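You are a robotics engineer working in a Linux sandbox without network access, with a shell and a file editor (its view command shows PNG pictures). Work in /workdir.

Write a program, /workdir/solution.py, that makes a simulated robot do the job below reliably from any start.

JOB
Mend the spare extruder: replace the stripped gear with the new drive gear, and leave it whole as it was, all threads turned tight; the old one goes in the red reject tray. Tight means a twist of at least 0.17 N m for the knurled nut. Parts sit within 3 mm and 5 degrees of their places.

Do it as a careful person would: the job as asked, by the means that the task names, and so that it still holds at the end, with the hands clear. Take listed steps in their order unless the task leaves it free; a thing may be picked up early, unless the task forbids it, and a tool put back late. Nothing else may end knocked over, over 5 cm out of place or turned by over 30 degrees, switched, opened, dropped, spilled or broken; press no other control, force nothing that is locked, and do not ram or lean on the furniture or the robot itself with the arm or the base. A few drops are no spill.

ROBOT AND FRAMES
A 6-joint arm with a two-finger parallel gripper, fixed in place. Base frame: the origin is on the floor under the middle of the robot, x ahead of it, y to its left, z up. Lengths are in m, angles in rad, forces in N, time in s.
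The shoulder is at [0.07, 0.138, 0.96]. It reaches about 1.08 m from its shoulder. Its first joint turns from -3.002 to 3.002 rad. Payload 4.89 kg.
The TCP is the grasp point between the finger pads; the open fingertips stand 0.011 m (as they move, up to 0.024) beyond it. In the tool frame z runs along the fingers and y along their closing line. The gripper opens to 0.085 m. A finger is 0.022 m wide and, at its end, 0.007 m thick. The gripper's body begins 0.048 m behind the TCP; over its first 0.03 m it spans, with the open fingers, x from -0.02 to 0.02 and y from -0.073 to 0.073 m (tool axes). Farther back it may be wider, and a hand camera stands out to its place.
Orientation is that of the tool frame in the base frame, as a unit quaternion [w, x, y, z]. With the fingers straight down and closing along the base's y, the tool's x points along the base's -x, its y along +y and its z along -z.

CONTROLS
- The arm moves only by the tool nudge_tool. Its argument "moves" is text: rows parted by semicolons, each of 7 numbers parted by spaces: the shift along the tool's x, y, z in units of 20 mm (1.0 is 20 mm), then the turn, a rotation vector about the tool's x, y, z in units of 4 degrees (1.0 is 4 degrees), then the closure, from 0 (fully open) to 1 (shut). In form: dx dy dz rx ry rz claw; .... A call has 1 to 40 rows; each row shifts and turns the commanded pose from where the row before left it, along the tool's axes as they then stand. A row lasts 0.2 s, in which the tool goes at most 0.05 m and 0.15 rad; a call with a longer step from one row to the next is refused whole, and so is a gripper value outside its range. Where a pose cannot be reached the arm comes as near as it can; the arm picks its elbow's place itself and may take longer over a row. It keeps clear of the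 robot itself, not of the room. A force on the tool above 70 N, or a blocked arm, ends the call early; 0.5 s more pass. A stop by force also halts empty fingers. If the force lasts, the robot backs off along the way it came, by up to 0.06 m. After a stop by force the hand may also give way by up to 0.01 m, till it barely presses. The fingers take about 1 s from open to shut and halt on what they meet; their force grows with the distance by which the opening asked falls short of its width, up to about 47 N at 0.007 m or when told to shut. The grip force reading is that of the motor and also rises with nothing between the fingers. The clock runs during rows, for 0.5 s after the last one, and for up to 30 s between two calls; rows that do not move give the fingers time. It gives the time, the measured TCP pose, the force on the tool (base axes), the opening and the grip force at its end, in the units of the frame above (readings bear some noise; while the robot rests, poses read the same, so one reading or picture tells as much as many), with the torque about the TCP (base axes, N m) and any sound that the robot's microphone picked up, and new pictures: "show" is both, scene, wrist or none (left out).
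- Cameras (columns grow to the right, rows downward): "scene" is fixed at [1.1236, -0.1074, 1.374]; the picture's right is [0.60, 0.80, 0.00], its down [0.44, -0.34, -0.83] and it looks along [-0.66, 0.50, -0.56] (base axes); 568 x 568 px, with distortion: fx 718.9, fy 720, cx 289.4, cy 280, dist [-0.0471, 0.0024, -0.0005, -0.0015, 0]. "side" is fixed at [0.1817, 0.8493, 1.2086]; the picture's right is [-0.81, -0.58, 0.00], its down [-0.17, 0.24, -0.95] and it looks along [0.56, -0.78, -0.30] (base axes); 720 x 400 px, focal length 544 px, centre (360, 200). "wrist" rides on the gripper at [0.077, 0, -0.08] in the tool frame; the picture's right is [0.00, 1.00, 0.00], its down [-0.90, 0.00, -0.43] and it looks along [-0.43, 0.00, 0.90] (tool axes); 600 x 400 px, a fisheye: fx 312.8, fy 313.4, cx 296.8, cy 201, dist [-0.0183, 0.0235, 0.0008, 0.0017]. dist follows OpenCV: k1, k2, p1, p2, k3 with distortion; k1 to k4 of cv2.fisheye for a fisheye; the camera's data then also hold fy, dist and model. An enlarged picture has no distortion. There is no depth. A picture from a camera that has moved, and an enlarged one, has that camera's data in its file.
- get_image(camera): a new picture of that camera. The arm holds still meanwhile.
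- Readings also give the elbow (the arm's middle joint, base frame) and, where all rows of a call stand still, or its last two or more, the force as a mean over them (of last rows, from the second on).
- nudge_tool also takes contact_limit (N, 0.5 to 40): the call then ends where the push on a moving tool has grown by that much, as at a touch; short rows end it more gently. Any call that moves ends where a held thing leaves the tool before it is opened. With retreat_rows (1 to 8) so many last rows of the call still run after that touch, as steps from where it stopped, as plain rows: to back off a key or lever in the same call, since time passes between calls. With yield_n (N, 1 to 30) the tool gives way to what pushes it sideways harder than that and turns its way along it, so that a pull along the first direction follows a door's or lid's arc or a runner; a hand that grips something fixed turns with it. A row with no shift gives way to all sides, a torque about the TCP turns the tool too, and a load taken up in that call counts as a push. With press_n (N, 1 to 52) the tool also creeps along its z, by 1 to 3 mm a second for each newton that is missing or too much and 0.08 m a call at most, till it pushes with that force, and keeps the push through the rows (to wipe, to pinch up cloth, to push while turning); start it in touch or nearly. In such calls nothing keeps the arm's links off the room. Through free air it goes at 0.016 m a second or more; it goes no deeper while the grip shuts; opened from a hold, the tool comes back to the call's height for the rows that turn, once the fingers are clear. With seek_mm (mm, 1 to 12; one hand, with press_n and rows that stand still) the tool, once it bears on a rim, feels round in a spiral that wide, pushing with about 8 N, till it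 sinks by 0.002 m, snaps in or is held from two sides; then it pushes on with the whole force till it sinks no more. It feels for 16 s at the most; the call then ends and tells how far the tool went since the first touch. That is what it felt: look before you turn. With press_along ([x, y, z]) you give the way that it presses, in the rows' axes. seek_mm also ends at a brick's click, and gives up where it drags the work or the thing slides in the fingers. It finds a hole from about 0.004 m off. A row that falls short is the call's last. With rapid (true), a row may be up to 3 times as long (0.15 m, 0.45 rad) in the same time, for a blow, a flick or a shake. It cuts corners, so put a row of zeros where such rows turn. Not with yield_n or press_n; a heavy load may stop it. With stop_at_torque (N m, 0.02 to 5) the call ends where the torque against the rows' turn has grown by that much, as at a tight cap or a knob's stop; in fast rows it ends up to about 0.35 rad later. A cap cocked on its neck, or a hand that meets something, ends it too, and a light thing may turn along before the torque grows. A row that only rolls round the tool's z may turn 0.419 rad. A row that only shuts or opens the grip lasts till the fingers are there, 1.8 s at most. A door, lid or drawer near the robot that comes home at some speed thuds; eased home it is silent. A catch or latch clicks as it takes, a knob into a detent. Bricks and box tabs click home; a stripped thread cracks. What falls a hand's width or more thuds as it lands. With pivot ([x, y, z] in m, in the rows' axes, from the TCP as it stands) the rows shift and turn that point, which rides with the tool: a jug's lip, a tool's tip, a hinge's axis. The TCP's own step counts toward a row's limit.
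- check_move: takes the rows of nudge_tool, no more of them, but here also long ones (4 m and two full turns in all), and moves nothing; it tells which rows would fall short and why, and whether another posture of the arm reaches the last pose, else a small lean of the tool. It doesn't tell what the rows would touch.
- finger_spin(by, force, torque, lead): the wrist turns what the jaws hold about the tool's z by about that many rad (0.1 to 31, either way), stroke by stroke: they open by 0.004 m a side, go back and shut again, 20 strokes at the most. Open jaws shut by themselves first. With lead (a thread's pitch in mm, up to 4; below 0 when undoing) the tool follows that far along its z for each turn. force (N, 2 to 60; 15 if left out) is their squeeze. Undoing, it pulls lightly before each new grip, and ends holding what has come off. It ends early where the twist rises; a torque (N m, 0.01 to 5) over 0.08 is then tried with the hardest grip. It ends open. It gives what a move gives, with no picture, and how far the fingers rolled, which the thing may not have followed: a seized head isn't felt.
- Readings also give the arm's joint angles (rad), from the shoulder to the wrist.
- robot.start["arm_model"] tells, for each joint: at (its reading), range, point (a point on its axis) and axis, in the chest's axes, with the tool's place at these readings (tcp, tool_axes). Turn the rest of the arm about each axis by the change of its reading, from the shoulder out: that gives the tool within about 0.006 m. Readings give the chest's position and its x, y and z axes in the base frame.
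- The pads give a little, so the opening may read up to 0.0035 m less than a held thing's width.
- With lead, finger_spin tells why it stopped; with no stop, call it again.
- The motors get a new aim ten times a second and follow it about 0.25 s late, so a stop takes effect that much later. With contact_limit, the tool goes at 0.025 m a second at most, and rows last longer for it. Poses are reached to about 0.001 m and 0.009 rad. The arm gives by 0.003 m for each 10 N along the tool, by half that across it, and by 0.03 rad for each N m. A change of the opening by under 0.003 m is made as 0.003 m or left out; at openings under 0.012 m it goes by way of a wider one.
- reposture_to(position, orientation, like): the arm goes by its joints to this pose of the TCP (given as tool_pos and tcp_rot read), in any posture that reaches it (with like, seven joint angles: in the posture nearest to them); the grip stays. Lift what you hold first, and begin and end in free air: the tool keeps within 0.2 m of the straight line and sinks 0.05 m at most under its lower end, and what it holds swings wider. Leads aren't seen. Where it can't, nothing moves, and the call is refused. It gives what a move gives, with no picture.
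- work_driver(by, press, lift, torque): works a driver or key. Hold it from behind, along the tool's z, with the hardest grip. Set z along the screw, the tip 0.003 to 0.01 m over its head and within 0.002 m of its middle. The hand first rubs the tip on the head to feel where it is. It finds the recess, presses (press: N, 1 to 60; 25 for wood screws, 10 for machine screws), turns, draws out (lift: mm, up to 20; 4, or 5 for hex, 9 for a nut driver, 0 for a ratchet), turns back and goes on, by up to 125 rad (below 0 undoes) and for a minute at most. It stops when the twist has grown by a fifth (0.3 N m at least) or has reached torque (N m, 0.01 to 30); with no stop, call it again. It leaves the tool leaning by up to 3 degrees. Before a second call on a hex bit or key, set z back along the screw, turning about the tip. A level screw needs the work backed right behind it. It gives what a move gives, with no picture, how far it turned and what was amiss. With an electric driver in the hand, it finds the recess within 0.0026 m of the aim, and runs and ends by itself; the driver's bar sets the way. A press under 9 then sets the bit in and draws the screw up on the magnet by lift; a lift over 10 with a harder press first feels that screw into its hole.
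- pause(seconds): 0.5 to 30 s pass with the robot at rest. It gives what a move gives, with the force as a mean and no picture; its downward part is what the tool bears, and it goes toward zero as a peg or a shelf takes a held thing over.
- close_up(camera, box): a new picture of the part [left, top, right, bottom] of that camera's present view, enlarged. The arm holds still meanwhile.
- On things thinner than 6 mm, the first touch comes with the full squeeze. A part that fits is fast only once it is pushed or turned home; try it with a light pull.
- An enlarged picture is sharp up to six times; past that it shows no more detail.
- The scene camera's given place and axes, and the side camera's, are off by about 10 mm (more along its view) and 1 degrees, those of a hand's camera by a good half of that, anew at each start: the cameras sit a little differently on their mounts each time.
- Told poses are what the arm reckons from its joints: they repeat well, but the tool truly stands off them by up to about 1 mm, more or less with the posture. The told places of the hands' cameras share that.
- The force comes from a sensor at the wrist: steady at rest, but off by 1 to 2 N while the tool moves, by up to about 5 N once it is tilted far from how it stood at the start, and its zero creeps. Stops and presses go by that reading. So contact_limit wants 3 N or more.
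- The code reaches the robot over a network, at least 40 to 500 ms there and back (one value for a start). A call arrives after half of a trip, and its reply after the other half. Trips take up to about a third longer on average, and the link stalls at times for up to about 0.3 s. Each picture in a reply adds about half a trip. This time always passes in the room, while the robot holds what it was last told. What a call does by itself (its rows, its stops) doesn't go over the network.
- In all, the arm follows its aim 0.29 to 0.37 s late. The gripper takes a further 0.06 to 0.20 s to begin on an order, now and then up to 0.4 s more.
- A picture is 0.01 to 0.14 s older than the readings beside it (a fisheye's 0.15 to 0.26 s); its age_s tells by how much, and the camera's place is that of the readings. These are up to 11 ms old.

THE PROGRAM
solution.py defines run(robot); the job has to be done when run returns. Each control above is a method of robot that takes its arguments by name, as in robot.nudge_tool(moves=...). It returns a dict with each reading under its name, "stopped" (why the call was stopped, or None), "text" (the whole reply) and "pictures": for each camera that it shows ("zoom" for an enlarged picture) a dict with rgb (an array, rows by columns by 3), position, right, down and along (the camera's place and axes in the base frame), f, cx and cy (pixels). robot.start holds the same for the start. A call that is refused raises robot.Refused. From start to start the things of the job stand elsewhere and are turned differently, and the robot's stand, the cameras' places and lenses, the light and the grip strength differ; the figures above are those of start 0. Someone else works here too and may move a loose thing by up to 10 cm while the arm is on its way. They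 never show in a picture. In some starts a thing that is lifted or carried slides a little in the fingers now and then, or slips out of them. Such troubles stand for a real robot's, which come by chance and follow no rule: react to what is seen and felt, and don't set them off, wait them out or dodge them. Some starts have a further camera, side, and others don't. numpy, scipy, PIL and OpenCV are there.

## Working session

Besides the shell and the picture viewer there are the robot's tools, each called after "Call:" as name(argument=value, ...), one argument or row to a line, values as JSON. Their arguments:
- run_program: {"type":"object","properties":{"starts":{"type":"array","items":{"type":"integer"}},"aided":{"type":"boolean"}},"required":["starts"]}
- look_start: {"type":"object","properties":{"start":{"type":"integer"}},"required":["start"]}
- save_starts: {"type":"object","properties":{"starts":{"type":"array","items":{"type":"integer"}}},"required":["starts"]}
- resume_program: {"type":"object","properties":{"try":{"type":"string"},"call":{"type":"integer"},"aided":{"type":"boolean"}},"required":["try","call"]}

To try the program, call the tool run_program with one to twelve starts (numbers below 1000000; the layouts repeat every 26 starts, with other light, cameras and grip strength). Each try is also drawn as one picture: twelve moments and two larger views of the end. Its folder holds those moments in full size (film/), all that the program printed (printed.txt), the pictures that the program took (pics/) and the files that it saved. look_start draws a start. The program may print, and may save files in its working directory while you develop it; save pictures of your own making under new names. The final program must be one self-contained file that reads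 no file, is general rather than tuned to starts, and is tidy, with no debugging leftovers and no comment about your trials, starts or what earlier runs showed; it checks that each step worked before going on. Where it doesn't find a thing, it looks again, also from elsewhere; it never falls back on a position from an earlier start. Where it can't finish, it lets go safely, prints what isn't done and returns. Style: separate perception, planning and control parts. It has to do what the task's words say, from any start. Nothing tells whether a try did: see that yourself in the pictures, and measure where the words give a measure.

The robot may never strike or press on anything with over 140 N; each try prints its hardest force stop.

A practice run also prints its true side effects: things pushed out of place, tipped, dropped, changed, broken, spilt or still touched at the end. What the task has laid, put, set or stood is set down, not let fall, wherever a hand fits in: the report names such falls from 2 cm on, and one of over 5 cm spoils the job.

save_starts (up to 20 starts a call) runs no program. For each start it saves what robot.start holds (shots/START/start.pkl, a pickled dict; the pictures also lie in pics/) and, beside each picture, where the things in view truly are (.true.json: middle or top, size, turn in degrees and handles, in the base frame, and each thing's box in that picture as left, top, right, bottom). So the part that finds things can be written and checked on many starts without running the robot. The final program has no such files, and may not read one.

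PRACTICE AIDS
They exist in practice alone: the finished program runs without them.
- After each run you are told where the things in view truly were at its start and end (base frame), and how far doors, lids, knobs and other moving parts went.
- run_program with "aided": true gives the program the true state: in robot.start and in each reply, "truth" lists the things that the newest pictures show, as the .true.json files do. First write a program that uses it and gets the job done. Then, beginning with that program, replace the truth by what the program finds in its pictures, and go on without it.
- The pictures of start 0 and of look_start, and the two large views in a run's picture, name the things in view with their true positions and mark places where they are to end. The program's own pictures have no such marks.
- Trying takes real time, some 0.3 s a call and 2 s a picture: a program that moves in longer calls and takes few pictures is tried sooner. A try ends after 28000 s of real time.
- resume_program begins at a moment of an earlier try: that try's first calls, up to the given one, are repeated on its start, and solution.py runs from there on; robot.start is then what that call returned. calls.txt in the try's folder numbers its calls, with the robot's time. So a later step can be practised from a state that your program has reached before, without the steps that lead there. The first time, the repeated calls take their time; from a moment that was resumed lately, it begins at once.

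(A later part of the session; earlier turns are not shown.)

View /workdir/v/scenes0.png

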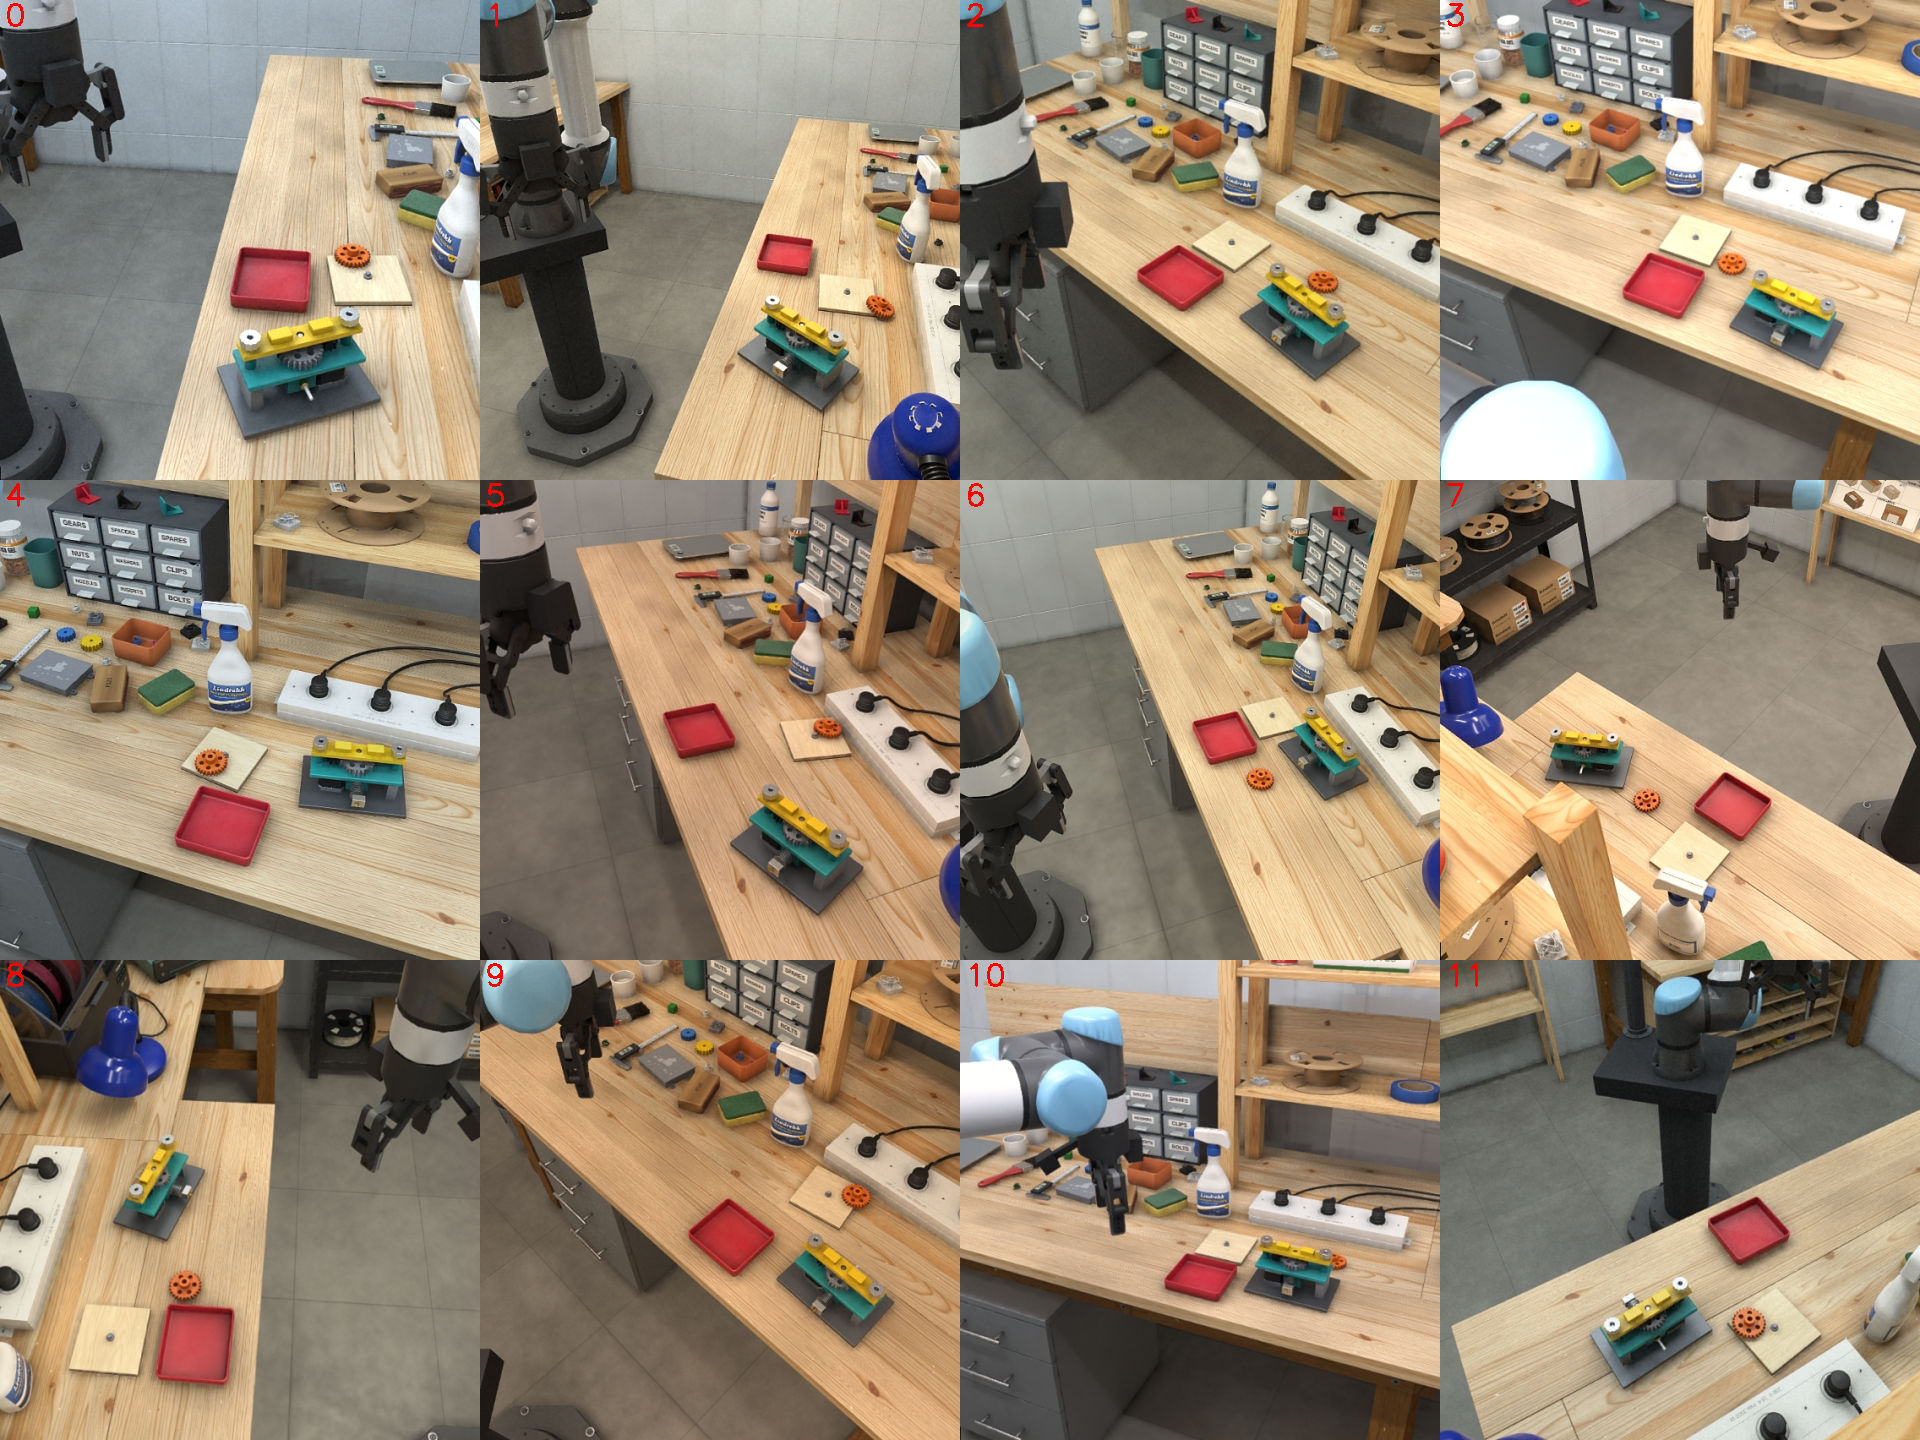

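View /workdir/v/scenes1.png

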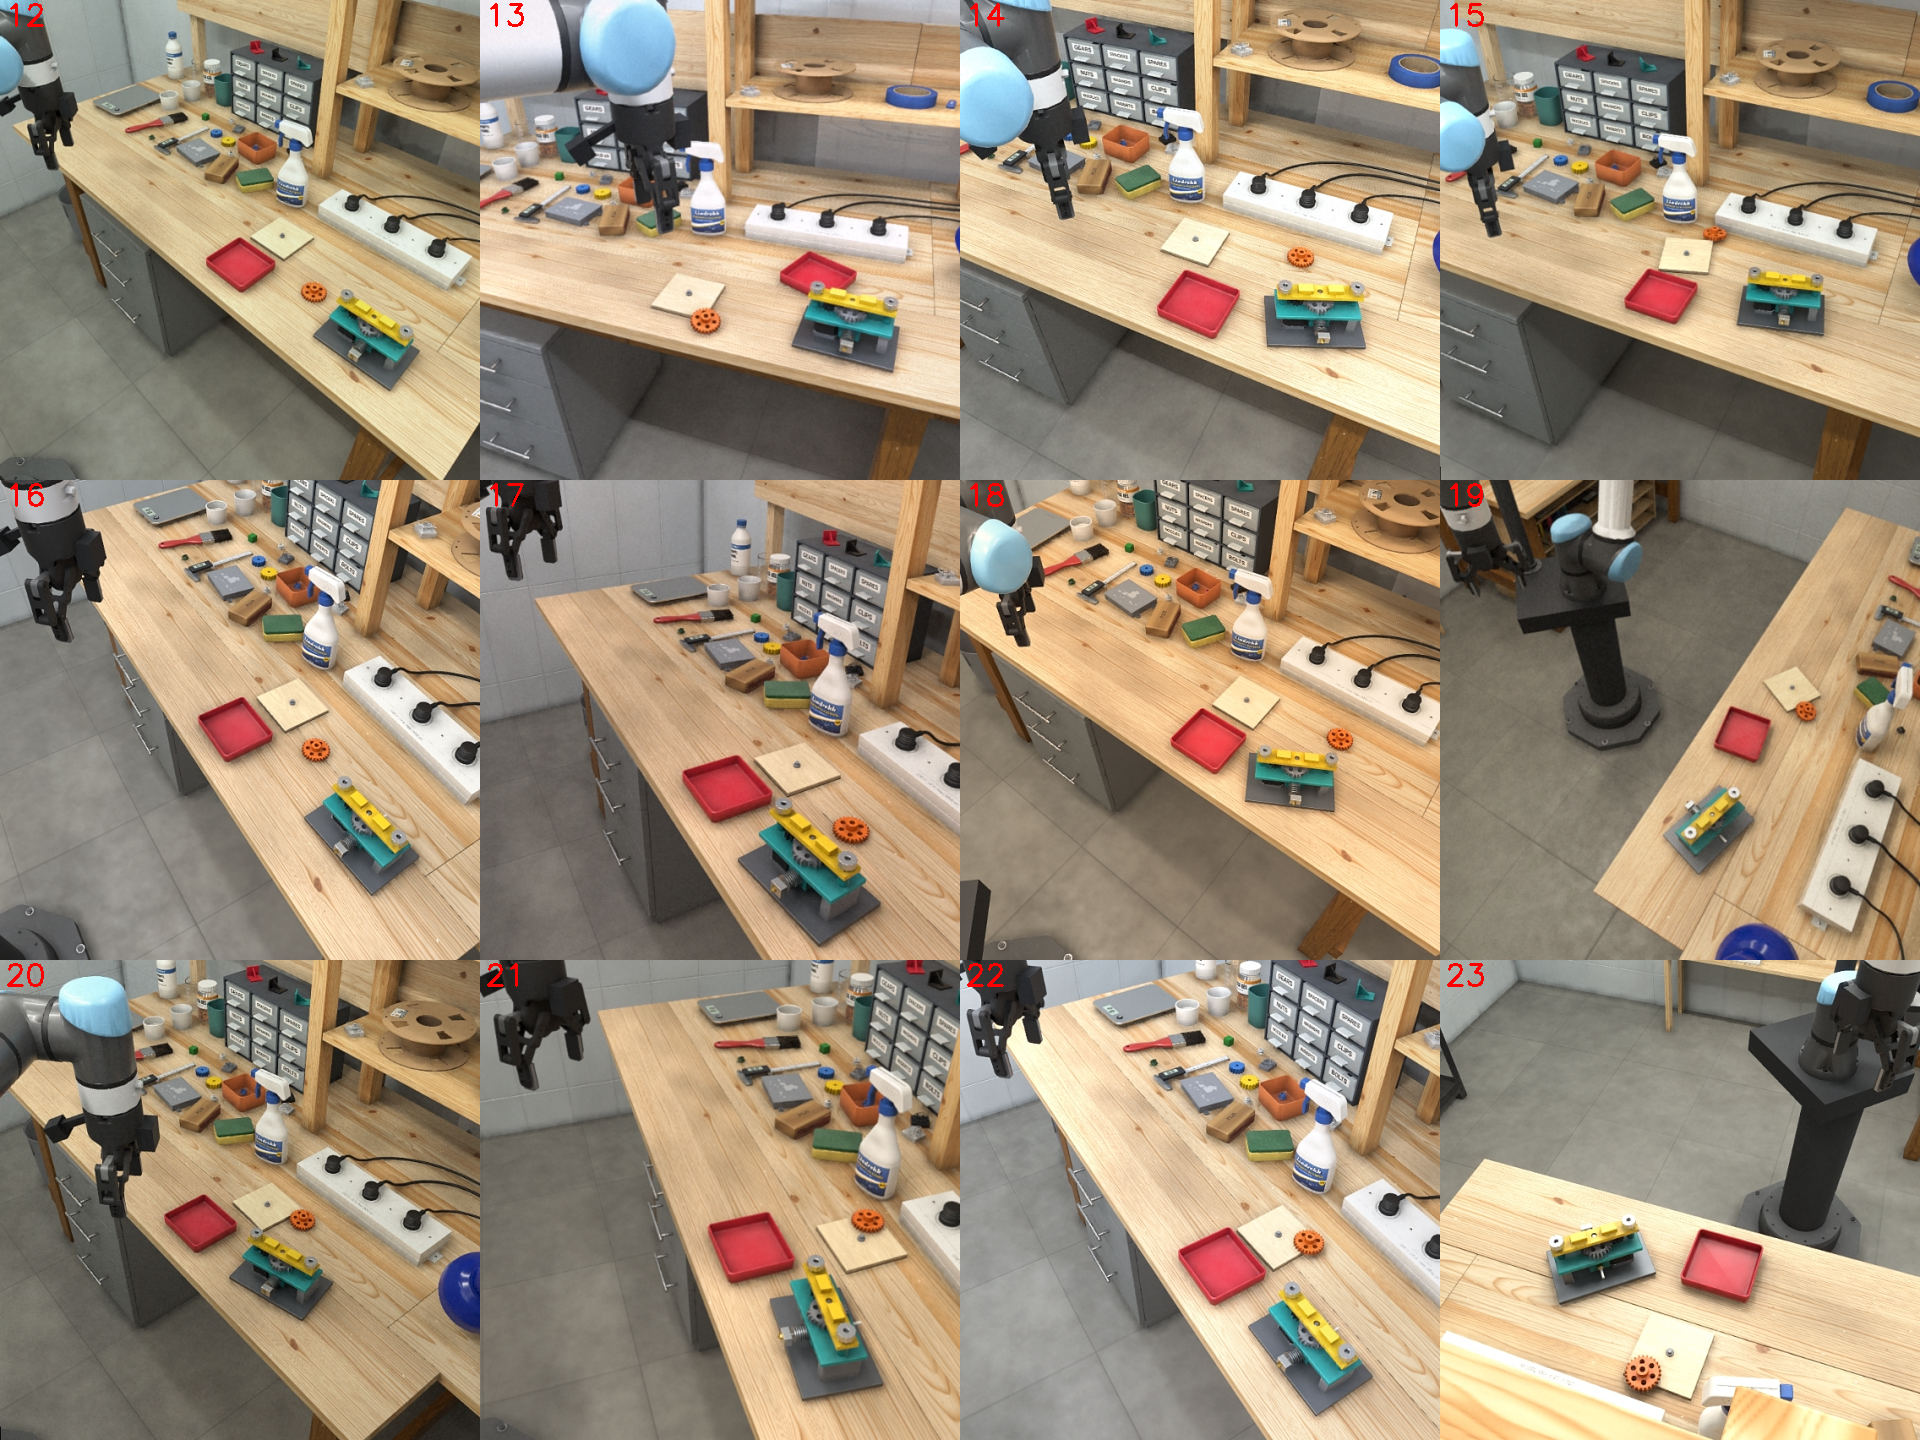

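```bash
cd /workdir; cat > devlib.py <<'E'
import numpy as np, cv2, pickle
from scipy.spatial.transform import Rotation as Rot
def quat2R(q): return Rot.from_quat([q[1],q[2],q[3],q[0]]).as_matrix()
def down(yaw):
    """tool pointing down; yaw=0: tool x = -X, y=+Y"""
    return Rot.from_euler('z',yaw).as_matrix()@np.diag([-1.,1,-1])
class Arm:
    def __init__(s,robot):
        s.r=robot; s.last=robot.start; s.claw=0.
        s.sync()
    def sync(s):
        s.p=np.array(s.last['tool_pos']); s.R=quat2R(s.last['tcp_rot'])
    def rows(s,p,R,claw,step=0.03,rstep=0.12):
        dp=p-s.p; rv=Rot.from_matrix(s.R.T@R).as_rotvec()
        n=int(max(1,np.ceil(np.linalg.norm(dp)/step),np.ceil(np.linalg.norm(rv)/rstep)))
        out=[];Rc=s.R.copy()
        for i in range(n):
            d=Rc.T@dp/n
            out.append(list(d/0.02)+list(np.degrees(rv/n)/4)+[claw])
            Rc=Rc@Rot.from_rotvec(rv/n).as_matrix()
        s.p=np.array(p,float); s.R=R
        return out
    def send(s,rows,**k):
        for i in range(0,len(rows),40):
            s.last=s.r.nudge_tool(moves='; '.join(' '.join('%.5f'%v for v in r) for r in rows[i:i+40]),**k)
        return s.last
    def go(s,p,R=None,claw=None,step=0.03,still=1,**k):
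        if claw is not None: s.claw=claw
        R=s.R if R is None else R
        rows=s.rows(np.array(p,float),R,s.claw,step)+[[0]*6+[s.claw]]*still
        o=s.send(rows,**k)
        e=np.array(o['tool_pos'])-s.p
        print('go',np.round(p,4),'err mm',np.round(e*1e3,1),'rot',np.round(Rot.from_matrix(R.T@quat2R(o['tcp_rot'])).as_rotvec(),4),'F',o['ft_force'],'T',o['torque'],'w',o['gripper_width'],o['finger_force'],o['stopped'],'t',o['time_s'])
        return o
def things(o,name):
    return [t for t in o['truth'] if t['name']==name]
E
cat > solution.py <<'E'
import sys; sys.path.insert(0,'/workdir')
from devlib import *
def run(robot):
    print(robot.start['truth'])
    a=Arm(robot)
    T=robot.start['truth']
    if isinstance(T,dict): T=T['things']
    c=np.array([t for t in T if t['name']=='gear cover'][0]['centre'])
    g=np.array([t for t in T if t['name']=='new drive gear'][0]['centre'])
    o=a.go(c+[-0.03,0,0.12],down(0),show='wrist')
    print(o['text']); print(o['truth'])
    o=a.go(c+[0,0,0.04],down(np.radians(-20)),show='wrist')
    o=robot.close_up(camera='wrist',box=[200,100,400,300]); print(o['text']); print({k:v for k,v in o['pictures']['zoom'].items() if k!='rgb'}, o['pictures']['zoom']['rgb'].shape)
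    o=robot.close_up(camera='scene',box=[270,350,450,530])
    o=robot.close_up(camera='side',box=[210,190,340,300])
    o=a.go(c+[0,0,0.12],down(0))
    o=a.go(g+[0,0,0.2],down(0))
    o=a.go(g+[0,0,0.06],down(0),show='wrist')
    o=robot.close_up(camera='wrist',box=[200,100,400,300])
    o=a.go(g+[0,0,0.2],down(0))
E
```

```text
(no output)
```

Call:
run_program(
  starts=[0],
  aided=true,
)

```text
start 0: the program ran to its end; ended at 14 s after 10 calls; force stops 0; side effects: none; picture: runs/003_start0/film.png
truly, at the start (base frame, m): spare extruder middle [0.771, 0.255, 0.868], turned -110.0 degrees; motor pinion middle [0.786, 0.287, 0.889], turned -92.0 degrees; new drive gear middle [0.64, 0.49, 0.839], turned -1.0 degrees; gear cover middle [0.774, 0.253, 0.91], turned -110.0 degrees; knurled nut middle [0.795, 0.31, 0.916], turned -110.0 degrees; knurled nut middle [0.754, 0.197, 0.916], turned -110.0 degrees; stripped gear middle [0.774, 0.253, 0.89], turned -110.0 degrees; red reject tray top [0.604, 0.357, 0.824], turned -45.0 degrees; red reject tray middle [0.604, 0.357, 0.832], turned -45.0 degrees
truly, at the end (base frame, m): spare extruder middle [0.771, 0.255, 0.868], turned -110.0 degrees; motor pinion middle [0.786, 0.287, 0.889], turned -92.0 degrees; new drive gear middle [0.64, 0.49, 0.839], turned -1.0 degrees; gear cover middle [0.774, 0.253, 0.91], turned -110.0 degrees; knurled nut middle [0.795, 0.31, 0.916], turned -110.0 degrees; knurled nut middle [0.754, 0.197, 0.916], turned -110.0 degrees; stripped gear middle [0.774, 0.253, 0.89], turned -110.0 degrees; red reject tray top [0.604, 0.357, 0.824], turned -45.0 degrees; spray bottle trigger middle [0.702, 0.631, 1.0], turned to -0.0 degrees (shut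 0.0, open 20.0); alcohol spray bottle middle [0.728, 0.615, 0.932], turned -31.0 degrees; parts board middle [0.687, 0.475, 0.829], turned -38.0 degrees; red reject tray middle [0.604, 0.357, 0.832], turned -45.0 degrees; sponge middle [0.636, 0.686, 0.836]; dryer plug middle [0.886, 0.54, 0.867], turned -45.0 degrees; filament curl middle [0.742, 0.707, 0.827], turned 35.0 degrees; sanding block middle [0.541, 0.746, 0.835], turned 67.0 degrees
truly, parts that move: spray bottle trigger turns from 0 (shut) to 20 (open) degrees: -0 at the start, -0 to -0 on the way, -0 at the end; lamp head turns from 0 (shut) to 60 (open) degrees: -0 at the start, -0 to -0 on the way, -0 at the end
': [0.774, 0.253, 0.89], 'size': [0.055, 0.055, 0.021], 'yaw': -110.0, 'tilt': 0, 'foot_top_z': [0.88, 0.901]}, {'name': 'red reject tray', 'top': [0.604, 0.357, 0.824], 'size': [0.11, 0.1], 'yaw': -45.0}, {'name': 'red reject tray', 'centre': [0.604, 0.357, 0.832], 'size': [0.12, 0.11, 0.024], 'yaw': -45.0, 'tilt': 0, 'foot_top_z': [0.82, 0.844]}, {'name': 'parts board', 'centre': [0.687, 0.475, 0.829], 'size': [0.11, 0.11, 0.018], 'yaw': -38.0, 'tilt': 0, 'foot_top_z': [0.82, 0.838]}, {'name': 'printer plug', 'centre': [0.967, 0.459, 0.867], 'size': [0.036, 0.052, 0.047], 'yaw': -45.0, 'tilt': 0, 'foot_top_z': [0.843, 0.89]}, {'name': 'dryer plug', 'centre': [0.886, 0.54, 0.867], 'size': [0.036, 0.052, 0.047], 'yaw': -45.0, 'tilt': 0, 'foot_top_z': [0.843, 0.89]}, {'name': 'lamp plug', 'centre': [1.048, 0.377, 0.867], 'size': [0.036, 0.052, 0.047], 'yaw': -45.0, 'tilt': 0, 'foot_top_z': [0.843, 0.89]}, {'name': 'alcohol spray bottle', 'centre': [0.728, 0.615, 0.932], 'size': [0.099, 0.052, 0.225], 'yaw': -31.0, 'tilt': 0, 'foot_top_z': [0.82, 1.045]}, {'name': 'spray bottle trigger', 'centre':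 [0.702, 0.631, 1.0], 'handles': [[0.696, 0.635, 0.995]], 'moves': 'turns', 'axis': [-0.51, -0.86, 0.0], 'pivot': [0.705, 0.629, 1.023], 'now': -0.0, 'shut_open': [0.0, 20.0]}, {'name': 'lamp head', 'centre': [1.134, 0.131, 0.977], 'handles': [[1.134, 0.122, 0.997]], 'moves': 'turns', 'axis': [0.51, 0.86, 0.0], 'pivot': [1.162, 0.09, 1.01], 'now': -0.0, 'shut_open': [0.0, 60.0]}]
go [0.774 0.253 0.95 ] err mm [ 0.3 -0.9 -0.2] rot [ 0.0023  0.0016 -0.0033] F [-0.3, 0.1, 0.5] T [-0.02, -0.04, 0.0] w 0.0853 0.1 None t 4.3
2.78 times; it has an f, cx and cy of its own
{'position': array([0.7017, 0.2784, 1.0303]), 'right': array([ 3.394e-01,  9.406e-01, -4.000e-04]), 'down': array([ 0.8494, -0.3063,  0.4298]), 'along': array([ 0.4042, -0.1462, -0.9029]), 'f': 870.4, 'cx': 289.5, 'cy': 303.1, 'age_s': 0.182} (600, 600, 3)
go [0.774 0.253 1.03 ] err mm [ 0.1 -0.7  0.6] rot [ 0.    -0.004 -0.004] F [0.0, 0.2, -0.1] T [-0.02, -0.01, -0.01] w 0.0853 0.0 None t 6.5
go [0.64  0.49  1.039] err mm [ 1.  -0.3  0.4] rot [ 0.002 -0.002 -0.002] F [-0.2, -0.5, 0.3] T [0.08, -0.04, 0.0] w 0.0853 0.1 None t 9.5
go [0.64  0.49  0.899] err mm [ 0.  -0.1  0.3] rot [ 0.    -0.002 -0.002] F [0.1, 0.1, 0.5] T [-0.01, 0.01, 0.02] w 0.0853 0.0 None t 11.4
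go [0.64  0.49  1.039] err mm [ 0.3 -0.8  1. ] rot [ 0.    -0.004 -0.002] F [-0.3, 0.1, -0.1] T [-0.03, -0.05, 0.0] w 0.0853 0.1 None t 13.7
```

```bash
cd /workdir; ls runs/003_start0 runs/003_start0/*/; cat runs/003_start0/calls.txt | cut -c1-200; cut -c1-400 runs/003_start0/printed.txt
```

```text
runs/003_start0:
calls.txt
film
film.png
pics
printed.txt
solution.py

runs/003_start0/film/:
00_0s.png
01_0s.png
02_7s.png
03_7s.png
04_7s.png
05_7s.png
06_12s.png
07_12s.png
08_12s.png
09_12s.png
10_14s.png
11_14s.png

runs/003_start0/pics/:
000_scene.json
000_scene.png
000_side.json
000_side.png
000_wrist.json
000_wrist.png
001_wrist.json
001_wrist.png
002_wrist.json
002_wrist.png
003_zoom.json
003_zoom.png
004_zoom.json
004_zoom.png
005_zoom.json
005_zoom.png
009_wrist.json
009_wrist.png
010_zoom.json
010_zoom.png
1 2.7 s nudge_tool
2 4.3 s nudge_tool
3 4.5 s close_up
4 4.7 s close_up
5 4.9 s close_up
6 6.5 s nudge_tool
7 9.5 s nudge_tool
8 11.4 s nudge_tool
9 11.6 s close_up
10 13.7 s nudge_tool
[{'name': 'spare extruder', 'centre': [0.771, 0.255, 0.868], 'size': [0.17, 0.117, 0.097], 'yaw': -110.0, 'tilt': 0, 'foot_top_z': [0.82, 0.917]}, {'name': 'motor pinion', 'centre': [0.786, 0.287, 0.889], 'size': [0.023, 0.022, 0.018], 'yaw': -92.0, 'tilt': 0, 'foot_top_z': [0.88, 0.898]}, {'name': 'new drive gear', 'centre': [0.64, 0.49, 0.839], 'size': [0.055, 0.055, 0.021], 'yaw': -1.0, 'tilt':
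go [0.744 0.253 1.03 ] err mm [0.1 0.  0.1] rot [ 0.002  0.    -0.002] F [-0.4, -0.1, 0.0] T [-0.01, -0.06, 0.0] w 0.0853 0.0 None t 2.7
time_s: 2.7
tool_pos: [0.7441, 0.253, 1.0301]
tcp_rot: [0.0, -0.001, 1.0, -0.001]
ft_force: [-0.4, -0.1, 0.0]
torque: [-0.01, -0.06, 0.0]
gripper_width: 0.0853
finger_force: 0.0
joint angles: [0.169, 0.565, 0.0, 1.124, 1.689, 1.573, 0.169]
elbow: [0.283, 0.045, 1.319]
joints allow a turn about the tool's z of: [2.793, -3.142]
chest position: [0.0001, -0.0, 0.96]
chest axes: [[1.0, 0.0, 0.0], [0.0, 1.0, 0.0], [0.0, 0.0, 1.0]]
[{'name': 'spare extruder', 'centre': [0.771, 0.255, 0.868], 'size': [0.17, 0.117, 0.097], 'yaw': -110.0, 'tilt': 0, 'foot_top_z': [0.82, 0.917]}, {'name': 'motor pinion', 'centre': [0.786, 0.287, 0.889], 'size': [0.023, 0.022, 0.018], 'yaw': -92.0, 'tilt': 0, 'foot_top_z': [0.88, 0.898]}, {'name': 'new drive gear', 'centre': [0.64, 0.49, 0.839], 'size': [0.055, 0.055, 0.021], 'yaw': -1.0, 'tilt':
go [0.774 0.253 0.95 ] err mm [ 0.3 -0.9 -0.2] rot [ 0.0023  0.0016 -0.0033] F [-0.3, 0.1, 0.5] T [-0.02, -0.04, 0.0] w 0.0853 0.1 None t 4.3
2.78 times; it has an f, cx and cy of its own
{'position': array([0.7017, 0.2784, 1.0303]), 'right': array([ 3.394e-01,  9.406e-01, -4.000e-04]), 'down': array([ 0.8494, -0.3063,  0.4298]), 'along': array([ 0.4042, -0.1462, -0.9029]), 'f': 870.4, 'cx': 289.5, 'cy': 303.1, 'age_s': 0.182} (600, 600, 3)
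go [0.774 0.253 1.03 ] err mm [ 0.1 -0.7  0.6] rot [ 0.    -0.004 -0.004] F [0.0, 0.2, -0.1] T [-0.02, -0.01, -0.01] w 0.0853 0.0 None t 6.5
go [0.64  0.49  1.039] err mm [ 1.  -0.3  0.4] rot [ 0.002 -0.002 -0.002] F [-0.2, -0.5, 0.3] T [0.08, -0.04, 0.0] w 0.0853 0.1 None t 9.5
go [0.64  0.49  0.899] err mm [ 0.  -0.1  0.3] rot [ 0.    -0.002 -0.002] F [0.1, 0.1, 0.5] T [-0.01, 0.01, 0.02] w 0.0853 0.0 None t 11.4
go [0.64  0.49  1.039] err mm [ 0.3 -0.8  1. ] rot [ 0.    -0.004 -0.002] F [-0.3, 0.1, -0.1] T [-0.03, -0.05, 0.0] w 0.0853 0.1 None t 13.7
```

View /workdir/runs/003_start0/film.png

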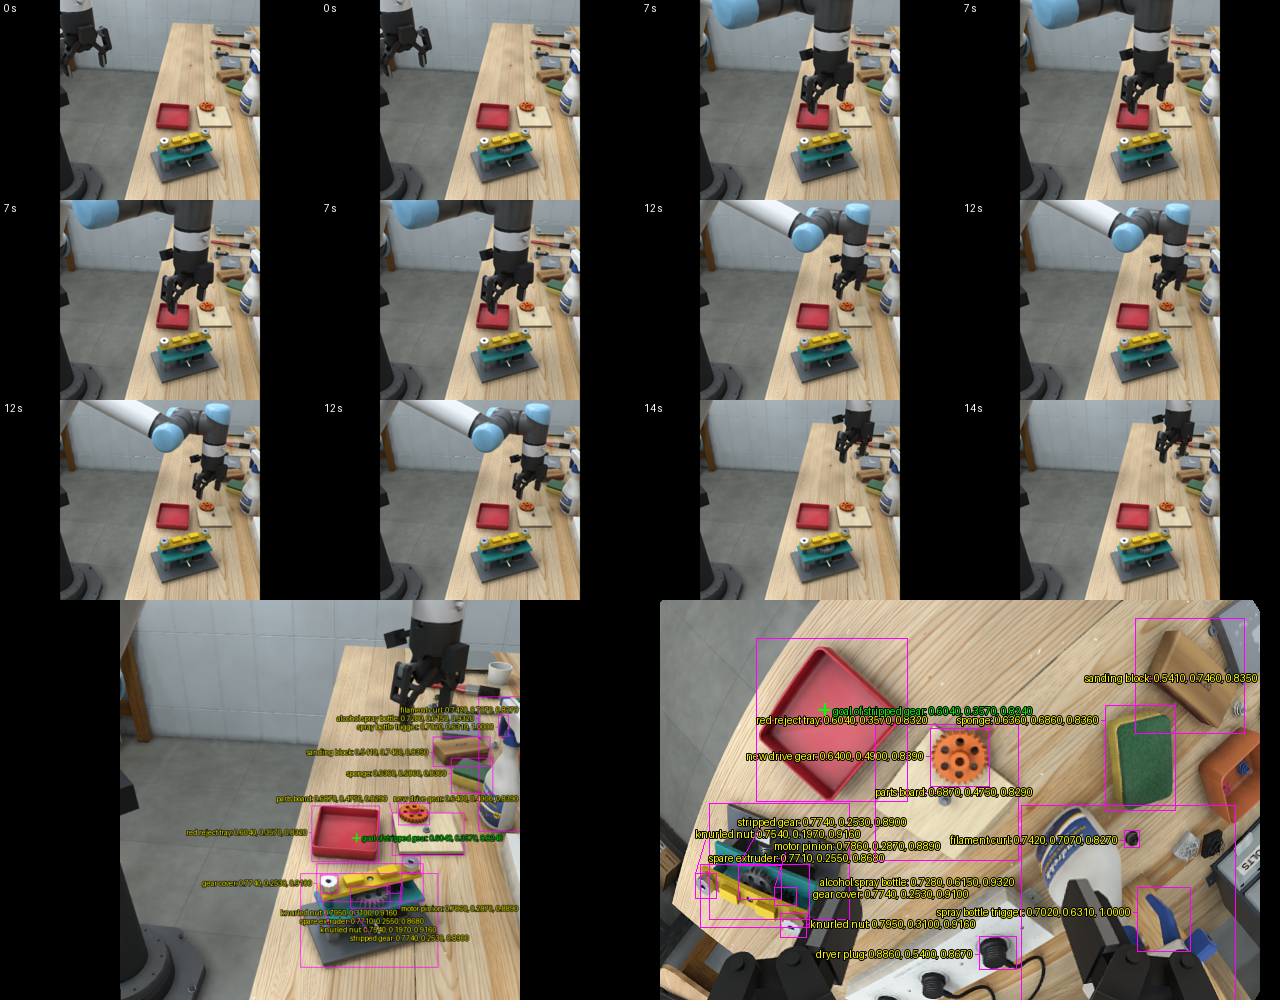

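```bash
cd /workdir; cat > mont.py <<'E'
import sys, numpy as np, cv2
from PIL import Image
def mont(files,out,cols=3,h=600):
    ims=[]
    for f in files:
        im=np.array(Image.open(f).convert('RGB')) if isinstance(f,str) else f
        if h: im=cv2.resize(im,(int(im.shape[1]*h/im.shape[0]),h),interpolation=cv2.INTER_CUBIC if h>im.shape[0] else cv2.INTER_AREA)
        im=im.copy()
        if isinstance(f,str): cv2.putText(im,'/'.join(f.split('/')[-3:]).replace('/pics',''),(5,18),0,0.5,(255,0,255),1)
        ims.append(im)
    rows=[ims[i:i+cols] for i in range(0,len(ims),cols)]
    rr=[]
    for r in rows:
        H=max(i.shape[0] for i in r)
        rr.append(np.hstack([np.pad(i,((0,H-i.shape[0]),(0,0),(0,0))) for i in r]))
    W=max(r.shape[1] for r in rr)
    Image.fromarray(np.vstack([np.pad(r,((0,0),(0,W-r.shape[1]),(0,0))) for r in rr])).save(out)
if __name__=='__main__':
    mont(sys.argv[4:],sys.argv[1],int(sys.argv[2]),int(sys.argv[3]))
E
P=runs/003_start0/pics; python3 mont.py v/m.png 3 560 $P/001_wrist.png $P/003_zoom.png $P/004_zoom.png $P/002_wrist.png $P/005_zoom.png $P/010_zoom.png
```

```text
(no output)
```

View /workdir/v/m.png

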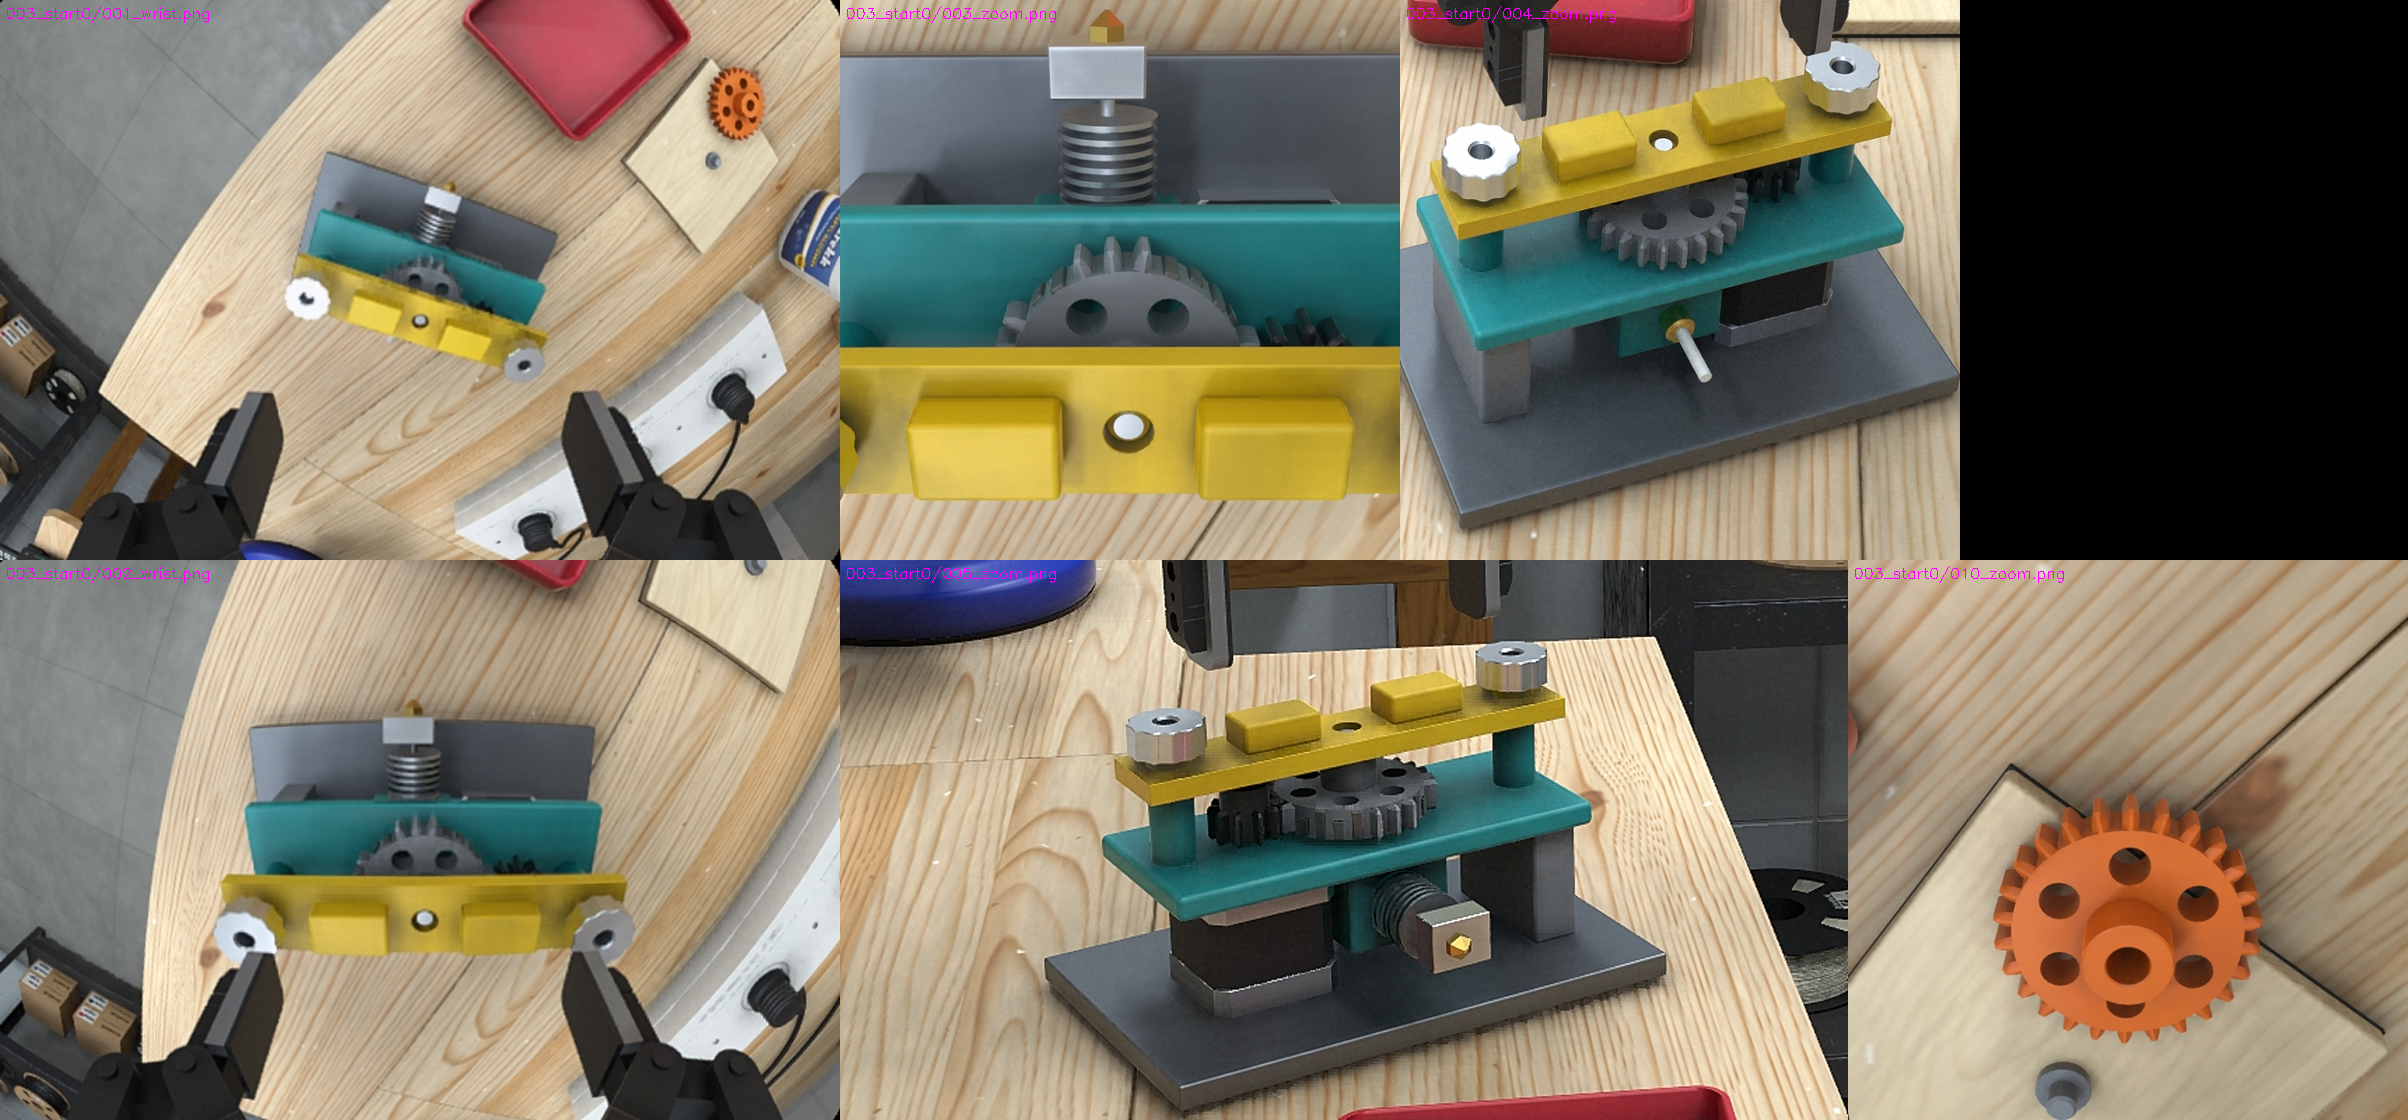

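```bash
cd /workdir; cat > solution.py <<'E'
import sys; sys.path.insert(0,'/workdir')
from devlib import *
def show(o,names=('knurled nut','gear cover','spare extruder')):
    print(o['text'].replace('\n',' | '))
    for t in o.get('truth',[]):
        if t['name'] in names: print('   ',t['name'],t['centre'],t['yaw'],t['tilt'],t['foot_top_z'])
def run(robot):
    a=Arm(robot)
    T=robot.start['truth']
    n=[np.array(t['centre']) for t in T if t['name']=='knurled nut']
    # fingertip lengths
    P=np.array([0.68,0.28,0.86])
    a.go(P+[0,0,0.2],down(np.radians(45)))
    for claw in (0,0.2,0.35,0.5,0.7,1.0):
        a.go(P,claw=claw,still=5)
        o=a.go(P-[0,0,0.035],step=0.001,contact_limit=4,still=0)
        print(o['text'].replace('\n',' | '))
        o=robot.pause(seconds=0.5); a.last=o; a.sync()
        print('claw',claw,o['tool_pos'],o['ft_force'],o['gripper_width'])
        a.go(P)
    a.go([*P[:2],1.0],claw=0.55)
    a.go(n[1]+[0,0,0.08],down(np.radians(70)))
    a.go([*n[1][:2],0.9365],show='wrist')
    o=robot.close_up(camera='wrist',box=[220,200,380,360])
    o=robot.finger_spin(by=-6.0,force=20,lead=-1.0,torque=0.6); show(o)
    o=robot.get_image(camera='wrist'); show(o)
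    o=robot.finger_spin(by=-31,force=20,lead=-1.0); show(o)
    o=robot.get_image(camera='wrist'); show(o)
    o=robot.close_up(camera='side',box=[210,190,340,300])
E
```

```text
(no output)
```

Call:
run_program(
  starts=[0],
  aided=true,
)

```text
start 0: the program ran to its end; ended at 166 s after 34 calls; force stops 0; side effects: none; picture: runs/004_start0/film.png
truly, at the start (base frame, m): spare extruder middle [0.771, 0.255, 0.868], turned -110.0 degrees; motor pinion middle [0.786, 0.287, 0.889], turned -92.0 degrees; new drive gear middle [0.64, 0.49, 0.839], turned -1.0 degrees; gear cover middle [0.774, 0.253, 0.91], turned -110.0 degrees; knurled nut middle [0.795, 0.31, 0.916], turned -110.0 degrees; knurled nut middle [0.754, 0.197, 0.916], turned -110.0 degrees; stripped gear middle [0.774, 0.253, 0.89], turned -110.0 degrees; red reject tray top [0.604, 0.357, 0.824], turned -45.0 degrees; red reject tray middle [0.604, 0.357, 0.832], turned -45.0 degrees
truly, at the end (base frame, m): spare extruder middle [0.772, 0.254, 0.868], turned -108.0 degrees; motor pinion middle [0.787, 0.287, 0.889], turned -94.0 degrees; new drive gear middle [0.64, 0.49, 0.839], turned -1.0 degrees; gear cover middle [0.776, 0.253, 0.91], turned -108.0 degrees; knurled nut middle [0.794, 0.31, 0.916], turned -107.0 degrees; knurled nut middle [0.757, 0.196, 0.919], turned -93.0 degrees; stripped gear middle [0.776, 0.253, 0.89], turned -106.0 degrees; red reject tray top [0.604, 0.357, 0.824], turned -45.0 degrees; red reject tray middle [0.604, 0.357, 0.832], turned -45.0 degrees; parts board middle [0.687, 0.475, 0.829], turned -38.0 degrees; printer plug middle [0.967, 0.459, 0.867], turned -45.0 degrees; lamp plug middle [1.048, 0.377, 0.867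], turned -45.0 degrees; dryer plug middle [0.886, 0.54, 0.867], turned -45.0 degrees; lamp head middle [1.134, 0.131, 0.977], turned to -0.0 degrees (shut 0.0, open 60.0); alcohol spray bottle middle [0.728, 0.615, 0.932], turned -31.0 degrees; spray bottle trigger middle [0.702, 0.631, 1.0], turned to -0.0 degrees (shut 0.0, open 20.0)
truly, parts that move: spray bottle trigger turns from 0 (shut) to 20 (open) degrees: -0 at the start, -0 to -0 on the way, -0 at the end; lamp head turns from 0 (shut) to 60 (open) degrees: -0 at the start, -0 to -0 on the way, -0 at the end
97, 0.8453] [0.3, -0.9, 0.9] 0.0
go [0.68 0.28 0.86] err mm [ 0.4 -0.2 -0.1] rot [0. 0. 0.] F [-0.1, -0.4, 0.1] T [0.07, 0.0, 0.03] w 0.0 37.1 None t 43.4
go [0.68 0.28 1.  ] err mm [-0.1  0.1  0.5] rot [0. 0. 0.] F [0.1, -0.3, 0.1] T [0.07, 0.02, 0.03] w 0.038 0.1 None t 45.3
go [0.754 0.197 0.996] err mm [-0.3  0.1 -0.2] rot [-0.0016 -0.0011 -0.0037] F [-0.5, 0.2, 0.4] T [-0.02, -0.07, 0.0] w 0.038 0.0 None t 47.3
go [0.754  0.197  0.9365] err mm [-0.5  0.  -0.4] rot [ 0.0011 -0.0016 -0.0009] F [-0.3, 0.1, 0.9] T [0.0, -0.05, 0.02] w 0.038 0.2 None t 48.6
time_s: 102.3 | tool_pos: [0.7568, 0.1962, 0.9406] | tcp_rot: [-0.002, 0.834, -0.552, 0.007] | ft_force: [0.1, -0.3, 0.2] | mean force: [-0.06, -0.23, 0.22] | torque: [0.04, 0.02, 0.0] | gripper_width: 0.0556 | finger_force: 0.2 | joint angles: [0.091, 0.597, 0.0, 1.312, 1.922, 1.578, -1.881] | elbow: [0.2969, 0.0289, 1.312] | chest position: [0.0, -0.0001, 0.96] | chest axes: [[1.0, 0.0, 0.0], [0.0, 1.0, 0.0], [0.0, 0.0, 1.0]] | fingers rolled: -6.004 | strokes: 5
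    spare extruder [0.772, 0.254, 0.868] -108.0 0 [0.82, 0.917]
    gear cover [0.776, 0.253, 0.91] -108.0 0 [0.902, 0.919]
    knurled nut [0.794, 0.31, 0.916] -108.0 0 [0.909, 0.923]
    knurled nut [0.757, 0.196, 0.917] -133.0 0 [0.91, 0.924]
taken
    spare extruder [0.772, 0.254, 0.868] -108.0 0 [0.82, 0.917]
    gear cover [0.776, 0.253, 0.91] -108.0 0 [0.902, 0.919]
    knurled nut [0.794, 0.31, 0.916] -108.0 0 [0.909, 0.923]
    knurled nut [0.757, 0.196, 0.917] -133.0 0 [0.91, 0.924]
time_s: 165.5 | tool_pos: [0.7568, 0.1954, 0.9447] | tcp_rot: [-0.007, 0.972, -0.233, 0.006] | ft_force: [-0.2, -0.4, 0.2] | mean force: [-0.21, -0.34, 0.11] | torque: [0.05, -0.03, 0.0] | gripper_width: 0.0356 | finger_force: 0.1 | joint angles: [0.084, 0.59, 0.0, 1.314, 1.92, 1.56, -2.587] | elbow: [0.2948, 0.027, 1.3131] | chest position: [0.0, -0.0001, 0.96] | chest axes: [[1.0, 0.0, 0.0], [0.0, 1.0, 0.0], [0.0, 0.0, 1.0]] | fingers rolled: -13.265 | strokes: 5
    spare extruder [0.772, 0.254, 0.868] -108.0 0 [0.82, 0.917]
    gear cover [0.776, 0.253, 0.91] -108.0 0 [0.902, 0.919]
    knurled nut [0.794, 0.31, 0.916] -107.0 0 [0.909, 0.923]
    knurled nut [0.757, 0.196, 0.919] -93.0 0 [0.912, 0.926]
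taken
    spare extruder [0.772, 0.254, 0.868] -108.0 0 [0.82, 0.917]
    gear cover [0.776, 0.253, 0.91] -108.0 0 [0.902, 0.919]
    knurled nut [0.794, 0.31, 0.916] -107.0 0 [0.909, 0.923]
    knurled nut [0.757, 0.196, 0.919] -93.0 0 [0.912, 0.926]
```

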